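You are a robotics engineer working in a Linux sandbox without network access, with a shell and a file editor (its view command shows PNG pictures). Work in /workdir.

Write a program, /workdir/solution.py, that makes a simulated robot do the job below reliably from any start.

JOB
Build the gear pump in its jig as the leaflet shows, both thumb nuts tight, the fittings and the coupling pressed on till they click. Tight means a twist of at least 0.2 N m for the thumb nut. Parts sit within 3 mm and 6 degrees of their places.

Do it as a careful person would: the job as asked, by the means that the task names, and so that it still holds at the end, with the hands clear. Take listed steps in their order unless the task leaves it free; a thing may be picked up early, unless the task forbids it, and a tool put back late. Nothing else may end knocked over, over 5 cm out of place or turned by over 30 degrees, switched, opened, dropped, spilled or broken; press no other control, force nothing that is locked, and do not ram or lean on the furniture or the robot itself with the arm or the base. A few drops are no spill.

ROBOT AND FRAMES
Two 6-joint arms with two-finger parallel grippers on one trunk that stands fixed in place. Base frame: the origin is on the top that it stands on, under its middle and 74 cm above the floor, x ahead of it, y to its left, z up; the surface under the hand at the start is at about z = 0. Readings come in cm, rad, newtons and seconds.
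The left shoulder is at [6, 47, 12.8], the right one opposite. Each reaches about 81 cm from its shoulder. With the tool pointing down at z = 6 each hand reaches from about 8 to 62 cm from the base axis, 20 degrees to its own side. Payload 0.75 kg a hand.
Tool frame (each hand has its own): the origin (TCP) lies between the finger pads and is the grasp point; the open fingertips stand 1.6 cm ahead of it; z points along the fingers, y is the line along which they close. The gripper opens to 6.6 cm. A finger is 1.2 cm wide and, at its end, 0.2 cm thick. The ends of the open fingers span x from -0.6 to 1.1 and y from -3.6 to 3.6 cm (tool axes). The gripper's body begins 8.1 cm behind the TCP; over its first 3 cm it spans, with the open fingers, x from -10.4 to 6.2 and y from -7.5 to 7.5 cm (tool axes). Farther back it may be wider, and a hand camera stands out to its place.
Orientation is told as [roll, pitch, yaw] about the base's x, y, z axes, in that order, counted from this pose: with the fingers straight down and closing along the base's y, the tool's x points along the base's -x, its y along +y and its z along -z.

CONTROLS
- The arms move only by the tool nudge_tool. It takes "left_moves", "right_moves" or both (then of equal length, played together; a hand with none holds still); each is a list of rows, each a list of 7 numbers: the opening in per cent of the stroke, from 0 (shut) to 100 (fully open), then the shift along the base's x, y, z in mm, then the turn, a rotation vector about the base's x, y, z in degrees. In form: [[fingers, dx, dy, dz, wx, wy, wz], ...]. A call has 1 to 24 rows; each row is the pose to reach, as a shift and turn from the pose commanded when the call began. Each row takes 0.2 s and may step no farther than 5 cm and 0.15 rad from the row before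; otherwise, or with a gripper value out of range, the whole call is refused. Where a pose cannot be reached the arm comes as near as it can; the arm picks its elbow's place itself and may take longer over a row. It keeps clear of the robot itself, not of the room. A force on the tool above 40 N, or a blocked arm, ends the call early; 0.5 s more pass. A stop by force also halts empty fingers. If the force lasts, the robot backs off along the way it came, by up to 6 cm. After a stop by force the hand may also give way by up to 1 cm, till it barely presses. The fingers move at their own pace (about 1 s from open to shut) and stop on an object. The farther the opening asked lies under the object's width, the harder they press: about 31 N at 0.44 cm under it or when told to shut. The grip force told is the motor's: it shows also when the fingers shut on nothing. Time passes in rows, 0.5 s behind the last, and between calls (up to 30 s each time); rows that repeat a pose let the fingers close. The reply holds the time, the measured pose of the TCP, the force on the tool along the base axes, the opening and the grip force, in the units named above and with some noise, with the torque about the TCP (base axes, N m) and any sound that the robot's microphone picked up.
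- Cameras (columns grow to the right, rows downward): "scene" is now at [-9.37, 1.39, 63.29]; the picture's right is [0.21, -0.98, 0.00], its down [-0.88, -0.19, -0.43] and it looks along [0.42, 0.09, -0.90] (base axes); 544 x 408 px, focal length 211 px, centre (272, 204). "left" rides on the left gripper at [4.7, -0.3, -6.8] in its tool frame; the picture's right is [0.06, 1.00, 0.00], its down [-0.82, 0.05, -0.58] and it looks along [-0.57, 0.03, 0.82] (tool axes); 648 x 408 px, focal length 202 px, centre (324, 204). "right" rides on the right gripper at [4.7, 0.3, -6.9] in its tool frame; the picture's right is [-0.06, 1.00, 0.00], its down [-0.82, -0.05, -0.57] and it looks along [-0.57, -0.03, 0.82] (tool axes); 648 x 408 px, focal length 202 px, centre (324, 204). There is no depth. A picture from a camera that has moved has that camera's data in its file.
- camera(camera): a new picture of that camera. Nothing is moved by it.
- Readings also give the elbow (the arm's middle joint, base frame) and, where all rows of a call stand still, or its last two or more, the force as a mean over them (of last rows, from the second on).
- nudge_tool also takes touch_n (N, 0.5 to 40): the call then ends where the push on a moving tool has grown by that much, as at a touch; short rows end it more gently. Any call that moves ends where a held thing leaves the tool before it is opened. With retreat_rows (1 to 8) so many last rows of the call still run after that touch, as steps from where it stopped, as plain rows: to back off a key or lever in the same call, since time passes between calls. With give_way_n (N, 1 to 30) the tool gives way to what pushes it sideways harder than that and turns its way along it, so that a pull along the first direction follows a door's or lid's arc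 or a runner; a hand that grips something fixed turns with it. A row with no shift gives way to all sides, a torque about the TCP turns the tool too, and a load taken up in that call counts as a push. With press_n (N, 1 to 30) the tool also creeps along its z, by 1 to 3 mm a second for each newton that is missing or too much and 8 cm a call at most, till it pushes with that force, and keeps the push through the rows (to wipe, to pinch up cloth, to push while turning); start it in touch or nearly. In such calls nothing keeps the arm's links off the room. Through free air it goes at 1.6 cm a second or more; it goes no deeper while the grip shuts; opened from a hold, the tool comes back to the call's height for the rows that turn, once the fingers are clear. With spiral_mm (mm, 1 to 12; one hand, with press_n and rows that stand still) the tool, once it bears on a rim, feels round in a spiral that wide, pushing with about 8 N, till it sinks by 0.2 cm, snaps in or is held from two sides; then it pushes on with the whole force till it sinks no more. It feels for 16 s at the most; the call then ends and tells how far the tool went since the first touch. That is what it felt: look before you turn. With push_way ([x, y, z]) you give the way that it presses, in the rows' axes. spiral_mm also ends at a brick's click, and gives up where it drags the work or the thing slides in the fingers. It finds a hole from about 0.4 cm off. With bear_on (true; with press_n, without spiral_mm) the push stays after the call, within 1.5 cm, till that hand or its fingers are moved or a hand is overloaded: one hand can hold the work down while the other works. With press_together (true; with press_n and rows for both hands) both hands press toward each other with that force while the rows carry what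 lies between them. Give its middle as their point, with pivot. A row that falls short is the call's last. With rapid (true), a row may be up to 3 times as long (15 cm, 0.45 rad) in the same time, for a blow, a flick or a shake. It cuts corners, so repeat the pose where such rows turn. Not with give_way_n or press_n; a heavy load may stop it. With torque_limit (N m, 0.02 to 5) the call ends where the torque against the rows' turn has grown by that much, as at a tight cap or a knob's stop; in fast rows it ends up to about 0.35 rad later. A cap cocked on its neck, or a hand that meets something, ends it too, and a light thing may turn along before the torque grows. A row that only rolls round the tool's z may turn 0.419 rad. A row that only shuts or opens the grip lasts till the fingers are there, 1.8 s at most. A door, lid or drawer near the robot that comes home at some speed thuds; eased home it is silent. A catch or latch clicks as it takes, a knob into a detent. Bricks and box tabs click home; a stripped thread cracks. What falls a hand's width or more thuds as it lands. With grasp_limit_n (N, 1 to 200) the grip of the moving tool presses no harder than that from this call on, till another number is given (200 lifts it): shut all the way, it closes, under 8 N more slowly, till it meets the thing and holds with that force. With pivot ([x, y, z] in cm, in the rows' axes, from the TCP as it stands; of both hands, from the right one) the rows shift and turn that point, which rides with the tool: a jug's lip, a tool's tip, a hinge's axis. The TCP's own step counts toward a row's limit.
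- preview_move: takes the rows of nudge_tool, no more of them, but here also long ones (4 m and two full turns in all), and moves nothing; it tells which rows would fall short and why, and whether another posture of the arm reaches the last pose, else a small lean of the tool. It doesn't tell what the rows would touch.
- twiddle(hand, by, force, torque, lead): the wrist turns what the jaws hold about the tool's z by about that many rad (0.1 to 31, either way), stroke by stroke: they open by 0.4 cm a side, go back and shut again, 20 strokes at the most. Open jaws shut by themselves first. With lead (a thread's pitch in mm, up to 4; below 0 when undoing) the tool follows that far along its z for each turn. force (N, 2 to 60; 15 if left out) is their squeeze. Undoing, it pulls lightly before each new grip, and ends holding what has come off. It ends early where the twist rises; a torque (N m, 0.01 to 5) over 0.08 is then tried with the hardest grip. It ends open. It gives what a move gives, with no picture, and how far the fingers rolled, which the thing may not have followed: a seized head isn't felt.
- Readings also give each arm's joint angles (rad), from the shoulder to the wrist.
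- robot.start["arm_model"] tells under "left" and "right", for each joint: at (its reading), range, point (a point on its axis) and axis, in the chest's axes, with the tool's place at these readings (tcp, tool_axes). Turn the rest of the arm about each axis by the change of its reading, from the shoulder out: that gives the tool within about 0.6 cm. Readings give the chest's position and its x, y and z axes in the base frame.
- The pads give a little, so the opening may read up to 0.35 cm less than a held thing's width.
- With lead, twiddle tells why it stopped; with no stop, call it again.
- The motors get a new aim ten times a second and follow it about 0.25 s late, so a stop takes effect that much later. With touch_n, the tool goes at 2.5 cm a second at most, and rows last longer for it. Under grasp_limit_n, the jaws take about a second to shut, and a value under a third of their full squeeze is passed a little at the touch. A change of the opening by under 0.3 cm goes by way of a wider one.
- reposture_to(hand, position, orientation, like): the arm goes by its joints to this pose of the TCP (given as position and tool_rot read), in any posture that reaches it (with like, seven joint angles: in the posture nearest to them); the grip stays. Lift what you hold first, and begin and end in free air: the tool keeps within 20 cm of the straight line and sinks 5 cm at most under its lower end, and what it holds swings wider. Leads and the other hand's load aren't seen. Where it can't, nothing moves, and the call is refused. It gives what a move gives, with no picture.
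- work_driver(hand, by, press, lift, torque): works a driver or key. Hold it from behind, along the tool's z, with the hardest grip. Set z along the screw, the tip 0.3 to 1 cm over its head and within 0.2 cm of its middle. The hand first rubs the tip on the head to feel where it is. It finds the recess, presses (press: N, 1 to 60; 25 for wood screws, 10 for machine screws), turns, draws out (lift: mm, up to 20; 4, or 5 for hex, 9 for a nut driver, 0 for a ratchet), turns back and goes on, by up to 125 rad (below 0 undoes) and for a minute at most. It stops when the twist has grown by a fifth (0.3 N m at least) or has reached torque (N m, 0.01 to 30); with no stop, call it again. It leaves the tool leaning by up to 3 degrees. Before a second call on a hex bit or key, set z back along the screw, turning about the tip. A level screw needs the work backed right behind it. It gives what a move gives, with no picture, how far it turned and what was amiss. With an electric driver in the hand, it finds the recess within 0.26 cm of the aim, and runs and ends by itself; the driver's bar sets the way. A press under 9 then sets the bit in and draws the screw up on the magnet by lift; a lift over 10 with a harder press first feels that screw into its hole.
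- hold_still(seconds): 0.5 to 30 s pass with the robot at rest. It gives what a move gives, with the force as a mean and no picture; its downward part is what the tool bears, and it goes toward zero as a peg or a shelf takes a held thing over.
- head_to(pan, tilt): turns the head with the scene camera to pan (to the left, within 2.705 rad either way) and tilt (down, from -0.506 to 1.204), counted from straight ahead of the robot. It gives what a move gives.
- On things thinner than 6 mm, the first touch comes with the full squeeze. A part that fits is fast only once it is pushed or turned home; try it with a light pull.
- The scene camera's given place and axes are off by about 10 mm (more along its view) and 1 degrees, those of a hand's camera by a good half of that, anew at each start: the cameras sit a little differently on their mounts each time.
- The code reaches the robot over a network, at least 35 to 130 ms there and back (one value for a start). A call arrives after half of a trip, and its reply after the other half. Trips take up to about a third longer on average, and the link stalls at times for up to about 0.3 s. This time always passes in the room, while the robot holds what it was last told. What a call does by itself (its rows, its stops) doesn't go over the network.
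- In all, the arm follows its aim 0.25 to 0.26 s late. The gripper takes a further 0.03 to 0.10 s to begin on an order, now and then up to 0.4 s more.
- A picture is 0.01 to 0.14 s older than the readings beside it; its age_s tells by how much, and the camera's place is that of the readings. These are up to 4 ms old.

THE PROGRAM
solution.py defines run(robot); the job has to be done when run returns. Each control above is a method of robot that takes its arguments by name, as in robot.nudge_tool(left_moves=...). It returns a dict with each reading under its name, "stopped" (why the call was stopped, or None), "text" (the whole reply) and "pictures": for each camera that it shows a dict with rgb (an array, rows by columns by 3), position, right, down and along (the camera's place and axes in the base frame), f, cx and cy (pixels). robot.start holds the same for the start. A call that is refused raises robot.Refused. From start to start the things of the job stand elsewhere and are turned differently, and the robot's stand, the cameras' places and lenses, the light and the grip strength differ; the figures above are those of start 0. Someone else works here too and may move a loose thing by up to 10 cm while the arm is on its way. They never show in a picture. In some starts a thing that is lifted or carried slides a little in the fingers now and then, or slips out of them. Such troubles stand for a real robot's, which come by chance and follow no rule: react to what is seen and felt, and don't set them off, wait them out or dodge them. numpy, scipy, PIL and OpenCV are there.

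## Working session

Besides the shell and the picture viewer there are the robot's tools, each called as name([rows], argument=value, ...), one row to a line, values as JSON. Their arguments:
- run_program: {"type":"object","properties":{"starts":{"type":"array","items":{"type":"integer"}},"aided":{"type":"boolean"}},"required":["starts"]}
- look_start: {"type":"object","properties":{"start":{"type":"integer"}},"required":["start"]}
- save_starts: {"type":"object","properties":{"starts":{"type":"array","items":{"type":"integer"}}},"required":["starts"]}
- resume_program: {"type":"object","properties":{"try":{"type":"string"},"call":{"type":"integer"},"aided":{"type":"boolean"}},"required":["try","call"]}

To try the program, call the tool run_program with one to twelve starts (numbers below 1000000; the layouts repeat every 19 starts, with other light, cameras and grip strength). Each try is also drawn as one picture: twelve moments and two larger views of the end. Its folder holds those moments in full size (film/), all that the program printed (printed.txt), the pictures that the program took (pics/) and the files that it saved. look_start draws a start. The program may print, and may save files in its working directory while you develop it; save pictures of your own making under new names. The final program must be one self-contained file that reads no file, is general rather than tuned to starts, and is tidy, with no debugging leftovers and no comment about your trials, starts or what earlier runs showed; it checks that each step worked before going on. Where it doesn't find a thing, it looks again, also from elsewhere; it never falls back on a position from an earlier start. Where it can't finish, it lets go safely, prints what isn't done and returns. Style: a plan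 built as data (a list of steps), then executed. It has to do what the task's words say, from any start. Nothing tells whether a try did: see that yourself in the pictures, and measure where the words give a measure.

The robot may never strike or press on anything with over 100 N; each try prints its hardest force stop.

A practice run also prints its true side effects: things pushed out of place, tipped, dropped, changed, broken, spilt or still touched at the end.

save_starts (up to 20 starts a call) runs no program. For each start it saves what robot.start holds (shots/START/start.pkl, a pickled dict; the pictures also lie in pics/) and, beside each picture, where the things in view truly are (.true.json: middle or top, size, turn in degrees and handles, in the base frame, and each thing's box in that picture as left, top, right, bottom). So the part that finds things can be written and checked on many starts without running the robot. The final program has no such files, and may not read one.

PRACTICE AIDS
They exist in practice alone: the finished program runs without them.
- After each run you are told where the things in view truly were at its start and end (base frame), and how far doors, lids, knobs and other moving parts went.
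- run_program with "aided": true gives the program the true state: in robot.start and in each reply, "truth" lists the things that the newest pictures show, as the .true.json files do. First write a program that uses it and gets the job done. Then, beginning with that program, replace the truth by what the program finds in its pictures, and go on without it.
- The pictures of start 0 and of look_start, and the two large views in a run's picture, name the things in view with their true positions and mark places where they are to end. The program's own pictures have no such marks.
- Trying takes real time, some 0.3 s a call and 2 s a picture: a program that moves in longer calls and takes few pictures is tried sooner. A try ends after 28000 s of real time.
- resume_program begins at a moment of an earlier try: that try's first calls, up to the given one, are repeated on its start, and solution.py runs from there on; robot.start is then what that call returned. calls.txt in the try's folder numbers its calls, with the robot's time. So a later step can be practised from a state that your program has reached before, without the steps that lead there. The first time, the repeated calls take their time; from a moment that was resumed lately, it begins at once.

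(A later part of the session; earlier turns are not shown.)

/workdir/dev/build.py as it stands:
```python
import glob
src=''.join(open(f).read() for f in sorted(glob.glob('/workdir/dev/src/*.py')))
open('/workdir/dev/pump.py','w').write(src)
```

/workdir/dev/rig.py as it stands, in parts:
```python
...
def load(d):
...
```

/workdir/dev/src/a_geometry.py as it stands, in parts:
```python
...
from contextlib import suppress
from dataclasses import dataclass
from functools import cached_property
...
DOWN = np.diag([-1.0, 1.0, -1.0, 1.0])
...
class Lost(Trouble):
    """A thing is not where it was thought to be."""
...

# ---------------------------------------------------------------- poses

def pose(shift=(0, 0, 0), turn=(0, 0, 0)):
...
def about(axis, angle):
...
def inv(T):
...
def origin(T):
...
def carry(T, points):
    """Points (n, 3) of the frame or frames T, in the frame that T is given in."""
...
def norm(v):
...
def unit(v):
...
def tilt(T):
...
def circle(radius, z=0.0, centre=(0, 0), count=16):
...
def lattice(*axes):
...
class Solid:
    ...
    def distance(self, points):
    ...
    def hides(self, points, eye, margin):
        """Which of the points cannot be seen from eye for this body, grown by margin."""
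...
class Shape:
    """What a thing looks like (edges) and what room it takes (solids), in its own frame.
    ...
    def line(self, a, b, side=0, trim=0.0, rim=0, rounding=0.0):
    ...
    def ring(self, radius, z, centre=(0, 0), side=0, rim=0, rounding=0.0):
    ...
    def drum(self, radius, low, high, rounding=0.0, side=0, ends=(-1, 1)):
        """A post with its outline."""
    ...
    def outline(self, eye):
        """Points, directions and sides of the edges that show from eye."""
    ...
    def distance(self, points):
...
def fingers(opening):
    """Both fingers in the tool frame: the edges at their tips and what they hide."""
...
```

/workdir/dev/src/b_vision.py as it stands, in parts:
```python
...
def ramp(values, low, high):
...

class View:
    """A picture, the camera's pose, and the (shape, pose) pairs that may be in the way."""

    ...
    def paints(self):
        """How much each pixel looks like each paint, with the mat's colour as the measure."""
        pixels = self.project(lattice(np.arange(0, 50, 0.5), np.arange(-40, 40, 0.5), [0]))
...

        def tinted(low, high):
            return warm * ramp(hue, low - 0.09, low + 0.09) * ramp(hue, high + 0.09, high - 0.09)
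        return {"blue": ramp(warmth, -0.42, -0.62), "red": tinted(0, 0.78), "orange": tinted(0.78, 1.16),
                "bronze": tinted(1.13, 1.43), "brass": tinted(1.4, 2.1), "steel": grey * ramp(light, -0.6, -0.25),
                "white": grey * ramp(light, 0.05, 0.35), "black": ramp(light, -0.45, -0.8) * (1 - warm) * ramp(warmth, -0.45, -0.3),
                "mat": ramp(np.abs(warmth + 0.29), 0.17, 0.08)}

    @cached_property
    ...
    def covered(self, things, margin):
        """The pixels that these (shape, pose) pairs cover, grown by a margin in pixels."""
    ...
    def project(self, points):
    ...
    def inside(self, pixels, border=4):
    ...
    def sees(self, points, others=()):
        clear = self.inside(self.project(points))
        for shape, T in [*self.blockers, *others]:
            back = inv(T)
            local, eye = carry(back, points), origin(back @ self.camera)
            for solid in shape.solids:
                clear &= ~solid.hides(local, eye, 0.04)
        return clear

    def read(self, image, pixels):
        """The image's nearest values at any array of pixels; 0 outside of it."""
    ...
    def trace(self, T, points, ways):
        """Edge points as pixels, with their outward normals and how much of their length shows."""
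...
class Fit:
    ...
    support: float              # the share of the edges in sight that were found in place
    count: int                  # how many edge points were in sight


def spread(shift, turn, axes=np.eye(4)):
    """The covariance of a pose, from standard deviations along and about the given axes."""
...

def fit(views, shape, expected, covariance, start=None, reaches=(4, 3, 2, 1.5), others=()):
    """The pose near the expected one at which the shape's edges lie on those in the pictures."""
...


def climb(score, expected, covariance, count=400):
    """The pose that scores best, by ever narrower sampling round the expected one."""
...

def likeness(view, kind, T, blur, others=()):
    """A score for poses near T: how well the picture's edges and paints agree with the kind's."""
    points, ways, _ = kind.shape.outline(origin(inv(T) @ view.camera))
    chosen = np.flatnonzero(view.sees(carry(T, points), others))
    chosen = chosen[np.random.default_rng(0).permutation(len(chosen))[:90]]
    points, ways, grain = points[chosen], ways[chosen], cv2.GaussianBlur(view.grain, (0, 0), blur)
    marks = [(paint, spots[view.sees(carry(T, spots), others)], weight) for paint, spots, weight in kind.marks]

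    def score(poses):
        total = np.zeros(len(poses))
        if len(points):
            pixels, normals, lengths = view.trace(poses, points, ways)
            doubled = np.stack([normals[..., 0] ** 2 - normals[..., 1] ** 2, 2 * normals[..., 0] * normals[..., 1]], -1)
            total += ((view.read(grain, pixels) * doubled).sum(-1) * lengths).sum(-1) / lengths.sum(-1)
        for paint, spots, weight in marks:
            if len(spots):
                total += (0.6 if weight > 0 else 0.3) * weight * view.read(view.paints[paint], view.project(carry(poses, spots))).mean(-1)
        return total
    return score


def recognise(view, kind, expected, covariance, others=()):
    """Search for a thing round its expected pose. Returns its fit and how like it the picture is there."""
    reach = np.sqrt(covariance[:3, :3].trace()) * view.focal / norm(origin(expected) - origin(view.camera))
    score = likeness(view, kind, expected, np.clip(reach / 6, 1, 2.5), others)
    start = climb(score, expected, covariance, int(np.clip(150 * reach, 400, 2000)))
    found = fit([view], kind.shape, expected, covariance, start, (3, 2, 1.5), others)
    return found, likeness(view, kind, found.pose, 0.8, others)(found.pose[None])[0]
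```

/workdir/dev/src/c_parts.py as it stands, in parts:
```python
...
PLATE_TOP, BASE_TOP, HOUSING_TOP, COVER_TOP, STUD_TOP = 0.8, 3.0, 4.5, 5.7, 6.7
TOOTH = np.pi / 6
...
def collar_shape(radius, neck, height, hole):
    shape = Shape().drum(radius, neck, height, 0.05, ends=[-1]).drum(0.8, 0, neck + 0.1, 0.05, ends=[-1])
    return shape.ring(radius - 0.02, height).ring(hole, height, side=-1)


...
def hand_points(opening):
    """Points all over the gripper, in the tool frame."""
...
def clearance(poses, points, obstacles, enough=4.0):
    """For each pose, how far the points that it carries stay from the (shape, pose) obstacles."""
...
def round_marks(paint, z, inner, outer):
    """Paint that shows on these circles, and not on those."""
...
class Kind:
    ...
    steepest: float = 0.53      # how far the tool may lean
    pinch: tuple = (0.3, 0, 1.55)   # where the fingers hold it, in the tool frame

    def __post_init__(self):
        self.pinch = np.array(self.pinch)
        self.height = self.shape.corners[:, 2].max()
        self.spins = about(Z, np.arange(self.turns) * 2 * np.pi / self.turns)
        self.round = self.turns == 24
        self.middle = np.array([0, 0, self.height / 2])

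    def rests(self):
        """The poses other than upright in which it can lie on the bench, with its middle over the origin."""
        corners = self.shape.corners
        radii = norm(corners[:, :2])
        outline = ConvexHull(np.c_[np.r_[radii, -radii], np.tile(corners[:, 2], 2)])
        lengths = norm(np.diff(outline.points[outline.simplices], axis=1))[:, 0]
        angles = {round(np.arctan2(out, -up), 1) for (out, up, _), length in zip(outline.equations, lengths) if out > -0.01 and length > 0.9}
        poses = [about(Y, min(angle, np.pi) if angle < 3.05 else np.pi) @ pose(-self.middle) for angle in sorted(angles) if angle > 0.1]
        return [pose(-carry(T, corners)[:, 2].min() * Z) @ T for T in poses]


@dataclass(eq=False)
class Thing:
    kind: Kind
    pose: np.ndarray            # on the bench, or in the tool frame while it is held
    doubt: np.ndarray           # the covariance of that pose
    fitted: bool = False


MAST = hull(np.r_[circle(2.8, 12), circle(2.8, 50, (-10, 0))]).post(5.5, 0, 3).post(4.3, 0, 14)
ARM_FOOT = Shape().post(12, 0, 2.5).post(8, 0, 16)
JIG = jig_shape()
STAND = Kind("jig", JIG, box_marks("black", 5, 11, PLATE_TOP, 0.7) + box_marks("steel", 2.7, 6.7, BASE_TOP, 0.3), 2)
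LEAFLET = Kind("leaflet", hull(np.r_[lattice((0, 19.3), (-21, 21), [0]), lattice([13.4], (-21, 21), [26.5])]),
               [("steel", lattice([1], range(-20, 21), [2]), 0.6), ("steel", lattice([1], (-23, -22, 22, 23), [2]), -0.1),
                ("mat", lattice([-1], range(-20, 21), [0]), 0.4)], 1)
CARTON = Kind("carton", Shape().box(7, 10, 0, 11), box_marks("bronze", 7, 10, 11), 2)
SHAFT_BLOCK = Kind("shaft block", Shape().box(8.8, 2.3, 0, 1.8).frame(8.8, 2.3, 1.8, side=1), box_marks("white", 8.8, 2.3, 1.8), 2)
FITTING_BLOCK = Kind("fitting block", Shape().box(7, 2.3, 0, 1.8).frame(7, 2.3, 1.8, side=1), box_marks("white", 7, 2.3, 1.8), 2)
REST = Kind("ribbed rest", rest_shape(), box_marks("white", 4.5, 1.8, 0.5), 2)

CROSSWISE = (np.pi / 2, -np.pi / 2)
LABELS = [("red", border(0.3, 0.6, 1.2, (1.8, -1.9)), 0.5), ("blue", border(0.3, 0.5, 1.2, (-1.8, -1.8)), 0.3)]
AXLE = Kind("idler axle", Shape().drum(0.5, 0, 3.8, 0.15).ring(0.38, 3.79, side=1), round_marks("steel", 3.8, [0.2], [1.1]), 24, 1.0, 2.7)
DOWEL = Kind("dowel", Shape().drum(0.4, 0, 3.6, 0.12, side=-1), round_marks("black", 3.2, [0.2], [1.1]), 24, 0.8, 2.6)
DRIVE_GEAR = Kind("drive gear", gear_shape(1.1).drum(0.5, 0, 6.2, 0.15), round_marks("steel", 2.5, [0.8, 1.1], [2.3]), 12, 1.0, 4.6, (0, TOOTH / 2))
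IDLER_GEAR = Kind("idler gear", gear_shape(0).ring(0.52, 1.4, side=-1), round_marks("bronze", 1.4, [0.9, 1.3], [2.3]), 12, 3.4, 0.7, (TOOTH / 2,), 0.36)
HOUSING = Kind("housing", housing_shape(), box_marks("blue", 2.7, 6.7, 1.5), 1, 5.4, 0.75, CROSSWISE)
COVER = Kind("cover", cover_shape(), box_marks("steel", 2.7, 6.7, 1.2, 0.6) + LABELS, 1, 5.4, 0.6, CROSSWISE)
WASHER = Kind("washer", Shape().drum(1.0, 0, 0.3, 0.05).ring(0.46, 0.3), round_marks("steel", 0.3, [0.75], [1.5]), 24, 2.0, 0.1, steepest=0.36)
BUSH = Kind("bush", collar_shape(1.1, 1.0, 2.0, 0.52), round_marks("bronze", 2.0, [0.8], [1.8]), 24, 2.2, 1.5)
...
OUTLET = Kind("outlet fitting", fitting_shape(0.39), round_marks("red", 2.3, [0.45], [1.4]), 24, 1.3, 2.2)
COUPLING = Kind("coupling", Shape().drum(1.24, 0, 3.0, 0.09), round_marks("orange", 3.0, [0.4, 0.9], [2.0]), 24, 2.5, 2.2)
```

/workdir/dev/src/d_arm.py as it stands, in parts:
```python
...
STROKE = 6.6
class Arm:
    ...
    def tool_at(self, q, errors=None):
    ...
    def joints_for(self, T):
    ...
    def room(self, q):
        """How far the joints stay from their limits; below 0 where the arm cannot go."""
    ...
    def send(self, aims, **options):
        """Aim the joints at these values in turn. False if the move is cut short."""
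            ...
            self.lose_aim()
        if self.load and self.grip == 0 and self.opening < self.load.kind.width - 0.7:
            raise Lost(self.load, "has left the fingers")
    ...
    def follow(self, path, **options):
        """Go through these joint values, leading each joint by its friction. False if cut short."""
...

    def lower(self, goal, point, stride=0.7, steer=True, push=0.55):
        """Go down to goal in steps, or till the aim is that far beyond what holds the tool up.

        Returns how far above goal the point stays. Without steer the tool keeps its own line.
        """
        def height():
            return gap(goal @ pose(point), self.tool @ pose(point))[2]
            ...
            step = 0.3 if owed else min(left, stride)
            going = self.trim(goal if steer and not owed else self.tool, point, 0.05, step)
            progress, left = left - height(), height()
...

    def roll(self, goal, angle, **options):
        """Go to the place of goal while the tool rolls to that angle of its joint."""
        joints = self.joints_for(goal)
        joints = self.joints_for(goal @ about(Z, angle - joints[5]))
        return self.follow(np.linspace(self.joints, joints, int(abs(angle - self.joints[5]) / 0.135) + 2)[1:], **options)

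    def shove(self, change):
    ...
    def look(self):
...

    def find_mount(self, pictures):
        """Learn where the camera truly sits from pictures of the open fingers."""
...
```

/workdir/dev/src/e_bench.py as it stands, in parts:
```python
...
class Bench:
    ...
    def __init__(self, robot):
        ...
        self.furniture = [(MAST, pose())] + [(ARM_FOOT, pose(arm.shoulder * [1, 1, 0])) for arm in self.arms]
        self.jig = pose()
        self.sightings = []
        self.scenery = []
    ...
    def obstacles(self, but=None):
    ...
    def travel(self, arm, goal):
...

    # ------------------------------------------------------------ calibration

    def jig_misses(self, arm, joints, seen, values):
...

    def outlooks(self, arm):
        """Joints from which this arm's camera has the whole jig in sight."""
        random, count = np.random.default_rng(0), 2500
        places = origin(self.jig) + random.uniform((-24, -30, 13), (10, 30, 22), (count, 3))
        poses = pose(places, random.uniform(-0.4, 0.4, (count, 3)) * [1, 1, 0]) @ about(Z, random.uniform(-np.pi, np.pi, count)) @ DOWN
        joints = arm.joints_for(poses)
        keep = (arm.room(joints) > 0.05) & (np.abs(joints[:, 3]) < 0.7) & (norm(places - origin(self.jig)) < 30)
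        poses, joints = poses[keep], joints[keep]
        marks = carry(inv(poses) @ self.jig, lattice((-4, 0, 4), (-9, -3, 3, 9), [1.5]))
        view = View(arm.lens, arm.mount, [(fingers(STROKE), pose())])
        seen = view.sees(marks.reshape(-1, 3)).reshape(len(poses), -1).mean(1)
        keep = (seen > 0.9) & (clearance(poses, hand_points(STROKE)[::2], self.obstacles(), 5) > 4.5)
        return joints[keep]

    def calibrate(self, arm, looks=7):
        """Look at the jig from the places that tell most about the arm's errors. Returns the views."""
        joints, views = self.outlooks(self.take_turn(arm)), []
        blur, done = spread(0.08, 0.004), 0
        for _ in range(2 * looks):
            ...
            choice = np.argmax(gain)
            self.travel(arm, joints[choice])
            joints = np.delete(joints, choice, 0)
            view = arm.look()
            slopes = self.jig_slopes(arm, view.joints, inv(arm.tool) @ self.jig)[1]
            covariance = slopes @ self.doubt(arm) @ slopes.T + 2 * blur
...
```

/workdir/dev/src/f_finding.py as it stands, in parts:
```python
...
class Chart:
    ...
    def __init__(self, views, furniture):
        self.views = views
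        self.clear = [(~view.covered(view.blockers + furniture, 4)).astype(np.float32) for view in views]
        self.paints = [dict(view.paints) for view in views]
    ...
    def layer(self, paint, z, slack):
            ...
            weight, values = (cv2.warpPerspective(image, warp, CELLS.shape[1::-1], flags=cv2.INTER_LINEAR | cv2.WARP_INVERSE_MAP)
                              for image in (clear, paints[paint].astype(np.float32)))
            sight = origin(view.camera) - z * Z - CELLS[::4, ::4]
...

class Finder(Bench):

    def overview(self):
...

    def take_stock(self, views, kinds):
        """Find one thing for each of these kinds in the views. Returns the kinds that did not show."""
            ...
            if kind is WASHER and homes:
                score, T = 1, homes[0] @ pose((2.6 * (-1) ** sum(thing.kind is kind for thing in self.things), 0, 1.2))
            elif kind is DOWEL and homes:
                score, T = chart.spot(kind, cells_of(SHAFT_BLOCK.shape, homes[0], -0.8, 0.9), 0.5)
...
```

View /workdir/tmp/a.png

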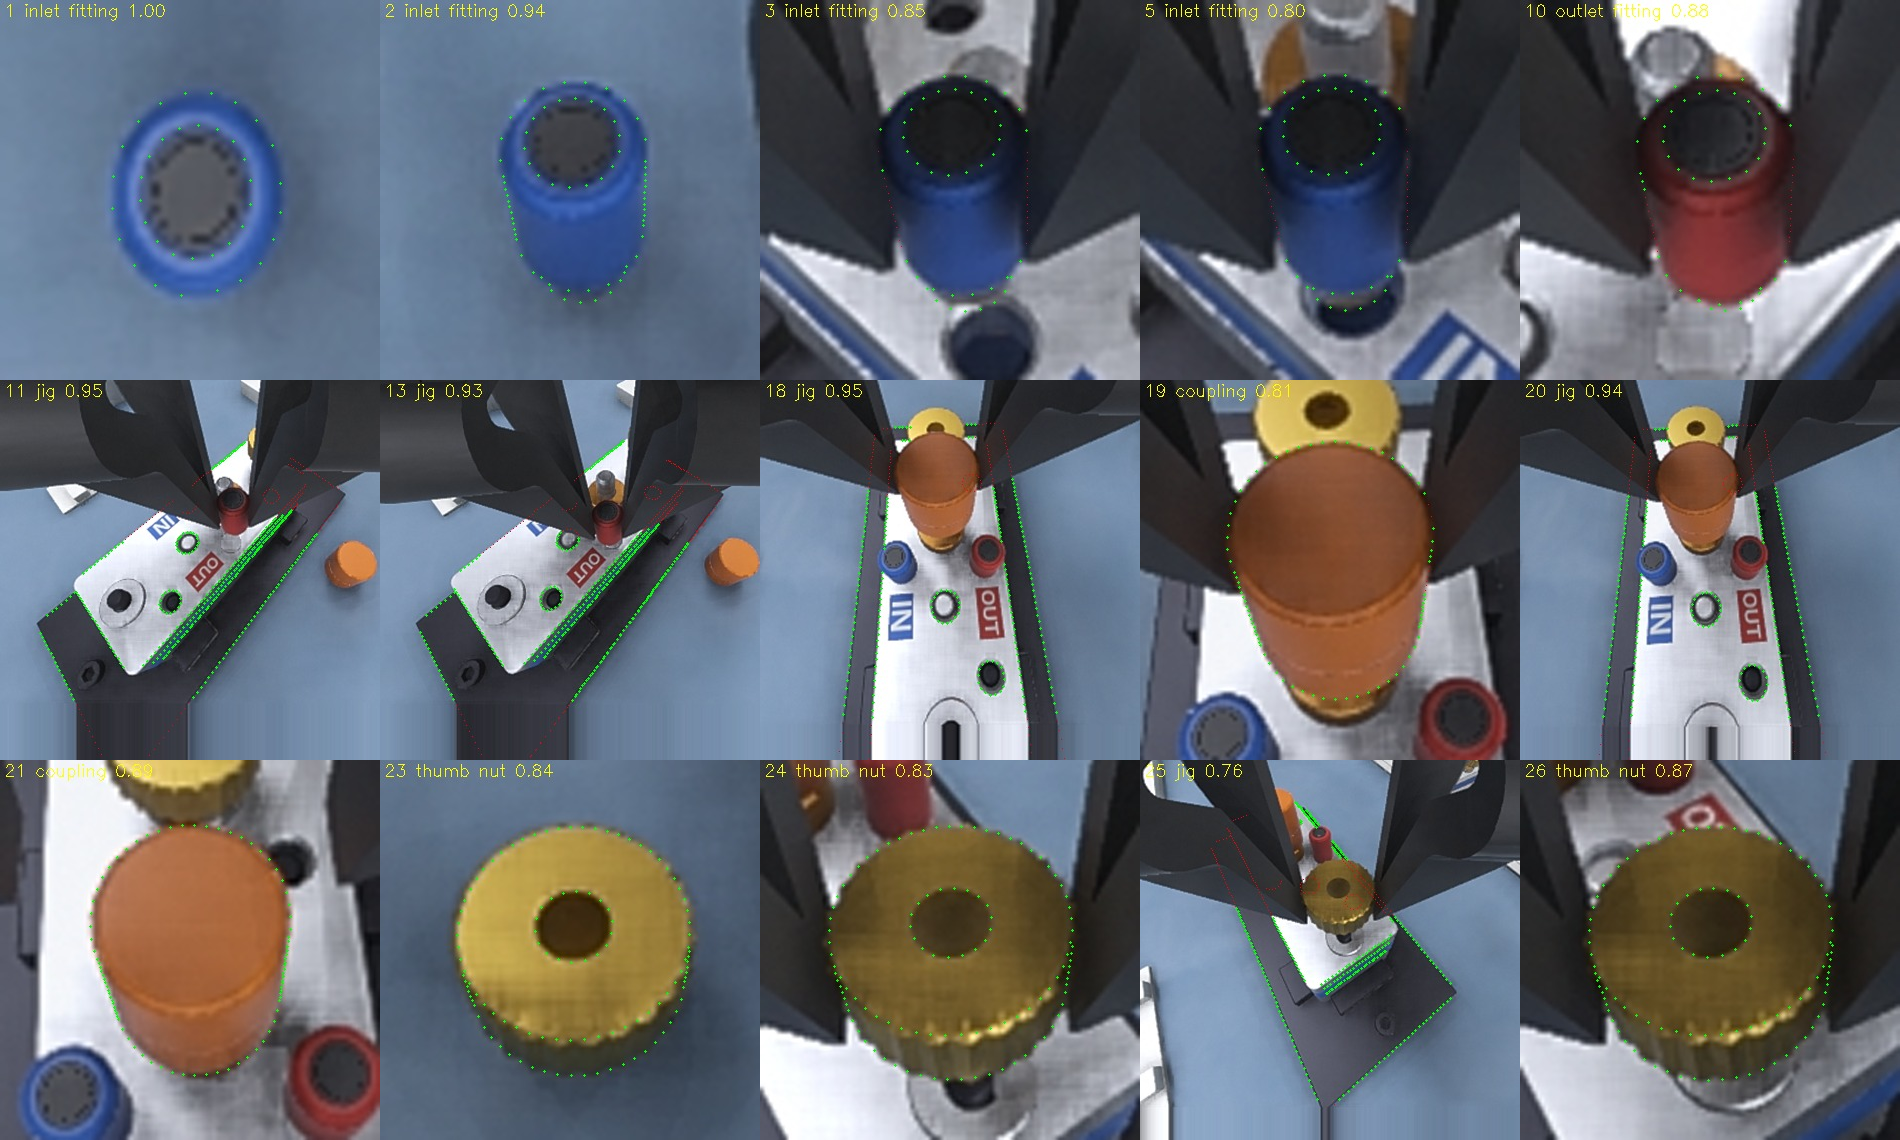

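```bash
cd /workdir; cp -r dev/src tmp/src_024; python - <<'E'
def sub(p,*pairs):
    p='dev/src/'+p; s=open(p).read()
    for a,b in pairs:
        assert s.count(a)==1,(p,a,s.count(a))
        s=s.replace(a,b)
    open(p,'w').write(s)

sub('a_geometry.py',("from dataclasses import dataclass","from dataclasses import dataclass, replace"))
sub('b_vision.py',
('''"""How much each pixel looks like each paint, with the mat's colour as the measure."""''','''"""How much each pixel looks like each paint (up to 255), with the mat's colour as the measure."""'''),
('''        return {"blue": ramp(warmth, -0.42, -0.62), "red": tinted(0, 0.78), "orange": tinted(0.78, 1.16),
                "bronze": tinted(1.13, 1.43), "brass": tinted(1.4, 2.1), "steel": grey * ramp(light, -0.6, -0.25),
                "white": grey * ramp(light, 0.05, 0.35), "black": ramp(light, -0.45, -0.8) * (1 - warm) * ramp(warmth, -0.45, -0.3),
                "mat": ramp(np.abs(warmth + 0.29), 0.17, 0.08)}
''','''        paints = {"blue": ramp(warmth, -0.42, -0.62), "red": tinted(0, 0.78), "orange": tinted(0.78, 1.16),
                  "bronze": tinted(1.13, 1.43), "brass": tinted(1.4, 2.1), "steel": grey * ramp(light, -0.6, -0.25),
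                  "white": grey * ramp(light, 0.05, 0.35), "mat": ramp(np.abs(warmth + 0.29), 0.17, 0.08),
                  "black": ramp(light, -0.45, -0.8) * (1 - warm) * ramp(warmth, -0.45, -0.3)}
        return {name: (255 * values).astype(np.uint8) for name, values in paints.items()}
'''))
s=open('dev/src/b_vision.py').read()
s=s[:s.index('def likeness(')]+'''def likeness(view, kind, T, blur, others=()):
    """A score for poses near T: how well the picture's edges and paints agree with the kind's."""
    eye = origin(inv(T) @ view.camera)
    points, ways, _ = kind.shape.outline(eye)
    chosen = np.flatnonzero(view.sees(carry(T, points), others))
    shown = min(len(chosen) / max(0.3 * len(points), 1), 1)
    chosen = chosen[np.random.default_rng(0).permutation(len(chosen))[:90]]
    points, ways, grain = points[chosen], ways[chosen], cv2.GaussianBlur(view.grain, (0, 0), blur)
    marks = kind.marks if tilt(T) < 0.3 or kind.turns < 12 else kind.silhouette(eye)
    marks = [(paint, spots[view.sees(carry(T, spots), others)], weight) for paint, spots, weight in marks]

    def score(poses):
        total = np.zeros(len(poses))
        if len(points):
            pixels, normals, lengths = view.trace(poses, points, ways)
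            doubled = np.stack([normals[..., 0] ** 2 - normals[..., 1] ** 2, 2 * normals[..., 0] * normals[..., 1]], -1)
            total += ((view.read(grain, pixels) * doubled).sum(-1) * lengths).sum(-1) / lengths.sum(-1)
        for paint, spots, weight in marks:
            if len(spots):
                painted = view.read(view.paints[paint], view.project(carry(poses, spots))).mean(-1) / 255
                total += (0.6 if weight > 0 else 0.3) * weight * painted
        return shown * total
    return score


def joint_likeness(views, kind, T, blur, others=()):
    scores = [likeness(view, kind, T, blur, others) for view in views]
    return lambda poses: np.mean([score(poses) for score in scores], 0)


def recognise(views, kind, expected, covariance, others=()):
    """Search for a thing round its expected pose. Returns its fit, with how like it the pictures are there."""
    reach = np.sqrt(covariance[:3, :3].trace()) * views[0].focal / norm(origin(expected) - origin(views[0].camera))
    score = joint_likeness(views, kind, expected, np.clip(reach / 6, 1, 2.5), others)
    start = climb(score, expected, covariance, int(np.clip(150 * reach, 400, 2000)))
    found = fit(views, kind.shape, expected, covariance, start, (3, 2, 1.5), others)
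    found.merit = joint_likeness(views, kind, found.pose, 0.8, others)(found.pose[None])[0]
    return found
'''
s=s.replace("""    count: int                  # how many edge points were in sight
""","""    count: int                  # how many edge points were in sight
    merit: float = 0.0          # how like the thing the pictures are: over 1 where it stands out well
""")
open('dev/src/b_vision.py','w').write(s)

sub('c_parts.py',
('''    pinch: tuple = (0.3, 0, 1.55)   # where the fingers hold it, in the tool frame

    def __post_init__(self):
        self.pinch = np.array(self.pinch)
        self.height = self.shape.corners[:, 2].max()
        self.spins = about(Z, np.arange(self.turns) * 2 * np.pi / self.turns)
        self.round = self.turns == 24
        self.middle = np.array([0, 0, self.height / 2])
''','''    pinch: tuple = (0.3, 0, 1.55)   # where the fingers hold it, in the tool frame
    flips: bool = False         # whether it is the same upside down

    def __post_init__(self):
        self.pinch = np.array(self.pinch)
        self.radius, self.height = norm(self.shape.corners[:, :2]).max(), self.shape.corners[:, 2].max()
        self.spins = about(Z, np.arange(self.turns) * 2 * np.pi / self.turns)
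        self.round = self.turns == 24
        self.middle = np.array([0, 0, self.height / 2])
        self.flip = pose(self.height * Z, np.pi * X)

    def silhouette(self, eye):
        """Marks for any pose: its paint within its outline as seen from eye, and not just outside."""
        core, halo = [], []
        for solid in self.shape.solids:
            centre = solid.corners.mean(0)
            spokes = solid.corners[::3] - centre
            core += [centre + 0.75 * spokes, centre + spokes * [0.6, 0.6, 0.25]]
            halo += [centre + spokes + 0.5 * np.sign(spokes) * Z, centre + spokes * [1, 1, 0.5] + 0.5 * unit(spokes * [1, 1, 0])]
        halo = np.concatenate(halo)
        free = ~np.any([solid.hides(2 * halo - eye, eye, 0.25) for solid in self.shape.solids], 0)
        return [(self.marks[0][0], np.concatenate(core), 1), (self.marks[0][0], halo[free], -1)]

    def blot(self):
        """This kind with marks by which it shows on a chart however it lies."""
        if self.turns < 12:
            return self
        size = np.hypot(self.radius, self.height / 2)
        return replace(self, marks=round_marks(self.marks[0][0], min(self.radius, self.height / 2), [0.7 * self.radius], [size + 0.7]))

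    def attitudes(self):
        """Poses, with its middle at the origin, that come near any way in which it may have landed."""
        yaws = about(Z, np.arange(24) * np.pi / 12)
        if self.turns < 12:
            turns = [yaws @ pose(turn=lean) for lean in 0.3 * np.array([0 * X, X, -X, Y, -Y])]
        else:
            slants = np.pi / 6 * np.arange(1, 4 if self.flips else 6)
            turns = [about(Z, [0] if self.round else TOOTH * np.arange(3) / 3)] + [yaws[::2] @ about(Y, slant) for slant in slants]
            turns += [] if self.flips else [about(Y, [np.pi])]
        return np.concatenate(turns) @ pose(-self.middle)
'''),
('''[0.2], [1.1]), 24, 1.0, 2.7)''','''[0.2], [1.1]), 24, 1.0, 2.7, flips=True)'''),
('''[0.2], [1.1]), 24, 0.8, 2.6)''','''[0.2], [1.1]), 24, 0.8, 2.6, flips=True)'''),
('''(TOOTH / 2,), 0.36)''','''(TOOTH / 2,), 0.36, flips=True)'''),
('''0.1, steepest=0.36)''','''0.1, steepest=0.36, flips=True)'''),
('''Shape().drum(1.24, 0, 3.0, 0.09),''','''Shape().drum(1.24, 0, 3.0, 0.09).ring(0.54, 0, side=-1),'''),
('''    return shape.ring(radius - 0.02, height).ring(hole, height, side=-1)''','''    return shape.ring(radius - 0.02, height).ring(hole, height, side=-1).ring(hole, 0, side=-1)'''),
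)
sub('d_arm.py',
('''        if self.load and self.grip == 0 and self.opening < self.load.kind.width - 0.7:''','''        if self.load and self.grip == 0 and self.opening < max(self.load.kind.width - 0.7, 0.35):'''),
('''        Returns how far above goal the point stays. Without steer the tool keeps its own line.
        """
''','''        Returns how far above goal the point stays.
        """
'''),
('''stride=0.7, steer=True, push=0.55''','''stride=0.7, push=0.55'''),
('''goal if steer and not owed else self.tool''','''self.tool if owed else goal'''),
('''    def roll(self, goal, angle, **options):
        """Go to the place of goal while the tool rolls to that angle of its joint."""
        joints = self.joints_for(goal)
        joints = self.joints_for(goal @ about(Z, angle - joints[5]))
        return self.follow(np.linspace(self.joints, joints, int(abs(angle - self.joints[5]) / 0.135) + 2)[1:], **options)
''','''    def roll(self, angle, pace, **options):
        """Turn the last joint alone to that angle, by at most pace per row. False if cut short."""
        aims = np.linspace(self.aim, np.r_[self.aim[:5], angle], int(abs(angle - self.aim[5]) / pace) + 2)[1:]
        self.ways[5] = np.sign(angle - self.aim[5])
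        return all(self.send(aims[first:first + 24], **options) for first in range(0, len(aims), 24))
'''))

sub('e_bench.py',
('''    def outlooks(self, arm):
        """Joints from which this arm's camera has the whole jig in sight."""
        random, count = np.random.default_rng(0), 2500
        places = origin(self.jig) + random.uniform((-24, -30, 13), (10, 30, 22), (count, 3))
        poses = pose(places, random.uniform(-0.4, 0.4, (count, 3)) * [1, 1, 0]) @ about(Z, random.uniform(-np.pi, np.pi, count)) @ DOWN
        joints = arm.joints_for(poses)
        keep = (arm.room(joints) > 0.05) & (np.abs(joints[:, 3]) < 0.7) & (norm(places - origin(self.jig)) < 30)
        poses, joints = poses[keep], joints[keep]
        marks = carry(inv(poses) @ self.jig, lattice((-4, 0, 4), (-9, -3, 3, 9), [1.5]))
        view = View(arm.lens, arm.mount, [(fingers(STROKE), pose())])
        seen = view.sees(marks.reshape(-1, 3)).reshape(len(poses), -1).mean(1)
        keep = (seen > 0.9) & (clearance(poses, hand_points(STROKE)[::2], self.obstacles(), 5) > 4.5)
        return joints[keep]

''',''),
('''        joints, views = self.outlooks(self.take_turn(arm)), []
''','''        shifts = self.random.uniform((-24, -30, 13), (10, 30, 22), (2500, 3))
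        marks = carry(self.jig, lattice((-4, 0, 4), (-9, -3, 3, 9), [1.5]))
        joints, views = self.vantages(self.take_turn(arm), origin(self.jig) + shifts[norm(shifts) < 30], marks), []
'''),
('''        self.jig = pose()
''','''        self.random = np.random.default_rng(0)
        self.jig = pose()
'''),
('''    # ------------------------------------------------------------ calibration
''','''    def vantages(self, arm, places, marks=None, room=4.5):
        """Joints that hold the open hand at these places, turned at random, with room about it and the marks in sight."""
        leans, yaws = self.random.uniform(-0.4, 0.4, places.shape) * [1, 1, 0], self.random.uniform(-np.pi, np.pi, len(places))
        poses = pose(places, leans) @ about(Z, yaws) @ DOWN
        joints = arm.joints_for(poses)
        keep = (arm.room(joints) > 0.05) & (np.abs(joints[:, 3]) < 0.7)
        if marks is not None:
            seen = arm.field().sees(carry(inv(poses), marks).reshape(-1, 3))
            keep &= seen.reshape(len(poses), -1).mean(1) > 0.9
        keep[keep] = clearance(poses[keep], hand_points(STROKE)[::2], self.obstacles(), room + 0.5) > room
        return joints[keep]

    def look_from(self, arm, joints):
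        self.take_turn(arm).grip = 100.0
        self.travel(arm, joints)
        return arm.look()

    # ------------------------------------------------------------ calibration
'''),
('''            self.travel(arm, joints[choice])
            joints = np.delete(joints, choice, 0)
            view = arm.look()
''','''            view, joints = self.look_from(arm, joints[choice]), np.delete(joints, choice, 0)
'''))
sub('d_arm.py',
('''    def find_mount(self''','''    def field(self):
        """The camera's view in the tool frame, past the open fingers."""
        return View(self.lens, self.mount, [(fingers(STROKE), pose())])

    def find_mount(self'''))

s=open('dev/src/f_finding.py').read()
s=s.replace('''(~view.covered(view.blockers + furniture, 4)).astype(np.float32) for''','''~view.covered(view.blockers + furniture, 4) for''')
s=s.replace('''(clear, paints[paint].astype(np.float32)))''','''(np.float32(clear), np.float32(paints[paint]) / 255))''')
s=s[:s.index('    def take_stock(')]+'''    def chart(self, views):
        """A chart of these views without the things that are known."""
        chart = Chart(views, self.furniture[:3])
        for kind, T in [(STAND, self.jig), *self.scenery] + [(thing.kind, thing.pose) for thing in self.things]:
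            chart.blank(kind, T)
        return chart

    def homes(self, kind):
        """The poses of the holders that things of this kind are kept on."""
        return [thing.pose for thing in self.things if thing.kind is {DOWEL: SHAFT_BLOCK, WASHER: REST}.get(kind)]

    def take_stock(self, views, kinds):
        """Find a standing thing for each of these kinds, as far as the views show them."""
        chart, free = self.chart(views), self.floor()
        for kind in kinds:
            homes = self.homes(kind)
            if kind is WASHER and homes:
                ribs = [homes[0] @ rib for rib in RIBS]
                ribs = [T for T in ribs if all(thing.kind is not kind or norm(origin(thing.pose - T)) > 1 for thing in self.things)]
                score, T = max((chart.shows(kind, T), T) for T in ribs)[::] if False else (1, ribs[0])
            elif kind is DOWEL and homes:
                score, T = chart.spot(kind, cells_of(SHAFT_BLOCK.shape, homes[0], -0.8, 0.9), 0.5)
            else:
                score, T = chart.spot(kind, free)
            if score > 0.3:
                self.things.append(Thing(kind, T, ROUGH))
                chart.blank(kind, T)

    def survey(self, kinds):
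        """Calibrate both arms and find these things."""
        scene, views = self.overview(), []
        self.rough_out(scene)
        for arm in self.arms:
            arm.find_mount([arm.lens])
            views += self.calibrate(arm)
        self.take_stock(self.sweep(self.floor(), views, 6) + [self.true_up(scene)], kinds)

    def guesses(self, thing):
        """The poses that a thing may have that is only roughly known."""
        kind, T = thing.kind, thing.pose
        poses = [T @ about(Z, angle) for angle in {1: (0, np.pi), 12: TOOTH * np.arange(3) / 3}.get(kind.turns, [0])]
        if JIG.distance(origin(inv(self.jig) @ T) + 0.4 * Z) < 0.8 and T[2, 3] < 0.3:
            poses += [pose(PLATE_TOP * Z) @ each for each in poses]
        return poses

    def measure(self, view, thing):
        """Refine a standing thing's pose by this view."""
        rough, others = thing.doubt is ROUGH, self.obstacles(thing)
        found = best_of(recognise([view], thing.kind, T, thing.doubt + JITTER, others) for T in (self.guesses(thing) if rough else [thing.pose]))
        if found.merit < (0.75 if rough else 0.45):
            raise Lost(thing)
        thing.pose, thing.doubt = found.pose, found.covariance

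    def sweep(self, cells, views, looks):
        """Add pictures from the hands to the views till these cells are well seen."""
        spots = CELLS[::12, ::12][cells[::12, ::12]]

        def sharpness(cameras, lens):
            local = carry(inv(cameras), spots)
            heights = origin(cameras)[..., 2:]
            seen = lens.read(~lens.covered(lens.blockers, 4), lens.project(carry(lens.camera, local))) * (local[..., 2] > 1)
            return seen * np.minimum(heights * 800 / norm(local) ** 3, 1)

        options = []
        for arm in self.arms:
            joints = self.vantages(arm, self.random.choice(spots, 500) + self.random.uniform((-12, -12, 15), (12, 12, 24), (500, 3)))
            options.append((joints, sharpness(arm.tool_at(joints) @ arm.mount, arm.field())))
        seen, chosen = sum((sharpness(view.camera, view) for view in views), np.zeros(len(spots))), []
        for _ in range(looks):
            gains = [(np.exp(-seen) * (1 - np.exp(-gain))).sum(-1) for _, gain in options]
            side = np.argmax([gain.max(initial=0) for gain in gains])
            if len(gains[side]):
                joints, gain = options[side]
                chosen.append((side, joints[np.argmax(gains[side])]))
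                seen = seen + gain[np.argmax(gains[side])]
        return views + [self.look_from(self.arms[side], joints) for side, joints in sorted(chosen, key=lambda pair: (pair[0], pair[1][5]))]

    # ------------------------------------------------------------ things gone astray

    def close_ups(self, place, size):
        """Three pictures of a place from near by, from sides as unlike as can be had."""
        places = place * [1, 1, 0] + self.random.uniform((-14, -14, 8), (14, 14, 20), (3000, 3))
        marks, options = circle(size, place[2] + 0.5, place, 8), []
        for arm in self.arms:
            joints = self.vantages(arm, places, marks, 3.0)
            eyes = origin(arm.tool_at(joints) @ arm.mount)
            hidden = ~View(arm.lens, pose(place + Z)).open_to(eyes, self.obstacles())
            sights, chosen = unit(eyes - place), []
            merit = sights[:, 2] - 0.05 * norm(eyes - place) - hidden
            for _ in range(min(3, len(joints))):
                unlike = np.min([norm(sights - sights[index]) for index in chosen] + [np.full(len(joints), 0.9)], 0)
                chosen.append(np.argmax(merit + 1.5 * unlike))
            options.append(((merit[chosen] + 3).sum(), arm, joints[chosen]))
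        _, arm, chosen = max(options, key=lambda option: option[0])
        return [self.look_from(arm, joints) for joints in sorted(chosen, key=lambda joints: joints[5])]

    def relief(self):
        """For each cell, the top of what is known to stand on it."""
        heights = np.zeros(CELLS.shape[:2])
        for shape, T in self.obstacles()[len(self.furniture):]:
            near = norm(CELLS - origin(T) * [1, 1, 0]) < norm(shape.corners).max()
            for solid in shape.solids:
                over = solid.hides(carry(inv(T), CELLS[near] - Z), origin(inv(T) @ pose(origin(T) + 1000 * Z)), 0)
                heights[near] = np.maximum(heights[near], over * carry(T, solid.corners)[:, 2].max())
        return heights

    def inspect(self, kind, place, span, likely):
        """The best fit of a thing of this kind within span of a place, however it lies, or in one of the likely poses."""
        relief, others, corners = self.relief(), self.obstacles(), kind.shape.corners
        skin = np.r_[corners, corners * [1, 1, 0] + kind.middle, corners * [0.5, 0.5, 1]]
        views = self.close_ups(place * [1, 1, 0] + Z * height_at(relief, place), min(span / 2 + kind.radius, 5))
        if not views:
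            return Fit(pose(place), ROUGH, ROUGH, 0, 0)
        spots, guesses = place * [1, 1, 0] + lattice(*[np.arange(-span, span + 0.1, 0.25)] * 2, [0]), []
        for T in kind.attitudes():
            points = carry(T, skin)
            lifts = (height_at(relief, spots[:, None] + points) - points[:, 2]).max(1)
            raised = lifts > 0.1 - points[:, 2].min()
            poses = pose(np.r_[spots - points[:, 2].min() * Z, spots[raised] + np.outer(lifts[raised], Z)]) @ T
            scores = joint_likeness(views, kind, pose(place * [1, 1, 0] + np.median(lifts) * Z) @ T, 2.0)(poses)
            guesses.append((scores.max(), poses[np.argmax(scores)]))
        guesses = [T for _, T in sorted(guesses, key=lambda guess: -guess[0])[:6]] + [T for T in likely if norm((origin(T) - place)[:2]) < 2 * span]
        fits = []
        for T in guesses:
            rough = recognise(views, kind, T, pivoted(spread(0.25, 0.15), T, kind.middle), others).pose
            fits += [recognise(views, kind, each, pivoted(spread(0.08, 0.05), each, kind.middle), others)
                     for each in ([rough] if kind.flips or kind.turns < 12 else [rough, rough @ kind.flip])]
        return max(fits, key=lambda found: found.merit + 0.1 * np.log1p(found.support * found.count))

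    def leads(self, kind, last):
        """Places worth a close look for a thing of this kind, each with the span to search, from near its last place to all over."""
        floor, loose = self.floor(), [thing for thing in self.things if not thing.fitted]
        rounds = [(floor, 10)] * 2 if last is None else [(floor & (norm((CELLS - last)[..., :2]) < 15), 4), (floor, 10)]
        if last is not None:
            yield last, 3.0
        for cells, looks in rounds:
            views = self.sweep(cells, [], looks)
            if cells is floor:
                views.append(self.true_up(self.overview()))
                self.recount(views, [thing for thing in loose if thing.kind is not kind])
            chart, free = self.chart(views), cells
            for _ in range(3):
                score, T = chart.spot(kind.blot(), free)
                if score > 0.2:
                    yield origin(T), 2.0
                    free = free & (norm(CELLS - origin(T)) > 3)
            yield from ((origin(T @ pose(side * X)), 3.0) for T in self.homes(kind) for side in (-2.8, 2.8))
        yield from ((origin(self.jig @ pose(side * Y)), 6.0) for side in (-6, 6))

    def recount(self, views, things):
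        """Find anew where these loose things stand; one that does not show keeps its place."""
        self.things = [thing for thing in self.things if thing not in things]
        self.take_stock(views, sorted((thing.kind for thing in things), key=STOCK.index))

    def search(self, kind, last=None, likely=()):
        """Find a thing of this kind that is not among the known ones."""
        fits = []
        for place, span in self.leads(kind, last):
            fits.append(self.inspect(kind, place, span, likely))
            if fits[-1].merit > 0.95:
                break
        found = best_of(fits)
        if found.merit < 0.6:
            raise Missing(f"the {kind.name} is nowhere to be seen")
        T = found.pose @ kind.flip if kind.flips and tilt(found.pose) > np.pi / 2 else found.pose
        self.things.append(Thing(kind, T, found.covariance + JITTER))
        return self.things[-1]
'''
s=s.replace('''                ribs = [homes[0] @ rib for rib in RIBS]
                ribs = [T for T in ribs if all(thing.kind is not kind or norm(origin(thing.pose - T)) > 1 for thing in self.things)]
                score, T = max((chart.shows(kind, T), T) for T in ribs)[::] if False else (1, ribs[0])
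''','''                score, T = 1, homes[0] @ pose((2.6 * (-1) ** sum(thing.kind is kind for thing in self.things), 0, 1.2))
''')
s=s.replace('''class Finder(Bench):
''','''def height_at(relief, points):
    row, column = np.moveaxis(np.rint((points - CELLS[0, 0])[..., :2] / CELL).astype(int), -1, 0)
    return relief[row.clip(0, len(relief) - 1), column.clip(0, len(relief[0]) - 1)]


class Finder(Bench):
''')
s=s.replace('''            hidden = ~View(arm.lens, pose(place + Z)).open_to(eyes, self.obstacles())
''','''            hidden = ~unhidden(eyes, place + Z, self.obstacles())
''')
open('dev/src/f_finding.py','w').write(s)
sub('b_vision.py',
('''        clear = self.inside(self.project(points))
        for shape, T in [*self.blockers, *others]:
            back = inv(T)
            local, eye = carry(back, points), origin(back @ self.camera)
            for solid in shape.solids:
                clear &= ~solid.hides(local, eye, 0.04)
        return clear
''','''        return self.inside(self.project(points)) & unhidden(points, origin(self.camera), [*self.blockers, *others])
'''),
('''class View:''','''def unhidden(points, eye, things):
    """Which of the points show from eye past these (shape, pose) pairs."""
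    clear = np.ones(len(points), bool)
    for shape, T in things:
        local = carry(inv(T), np.r_[points, [eye]])
        for solid in shape.solids:
            clear &= ~solid.hides(local[:-1], local[-1], 0.04)
    return clear


class View:'''),
('''def fit(views''','''def pivoted(covariance, T, point):
    """The covariance of the pose T, from that of its shift and turn about one of its points."""
    lever = np.eye(6)
    lever[:3, 3:] = np.cross(np.eye(3), T[:3, :3] @ point)
    return lever @ covariance @ lever.T


def best_of(fits):
    return max(fits, key=lambda found: found.merit)


def fit(views'''))
sub('a_geometry.py',('''# ---------------------------------------------------------------- poses''','''class Missing(Exception):
    """The job cannot be finished."""


# ---------------------------------------------------------------- poses'''))
E
python - <<'E'
import numpy as np
# check lever sign: origin = point - R p ; turning by w about the point moves the origin by w x (-r) = r x w
r=np.array([1.,2,3]); w=np.array([.1,-.2,.05]); print(np.cross(r,w), np.cross(np.eye(3),r)@w)
E
```

```text
[ 0.7   0.25 -0.4 ] [ 0.7   0.25 -0.4 ]
```

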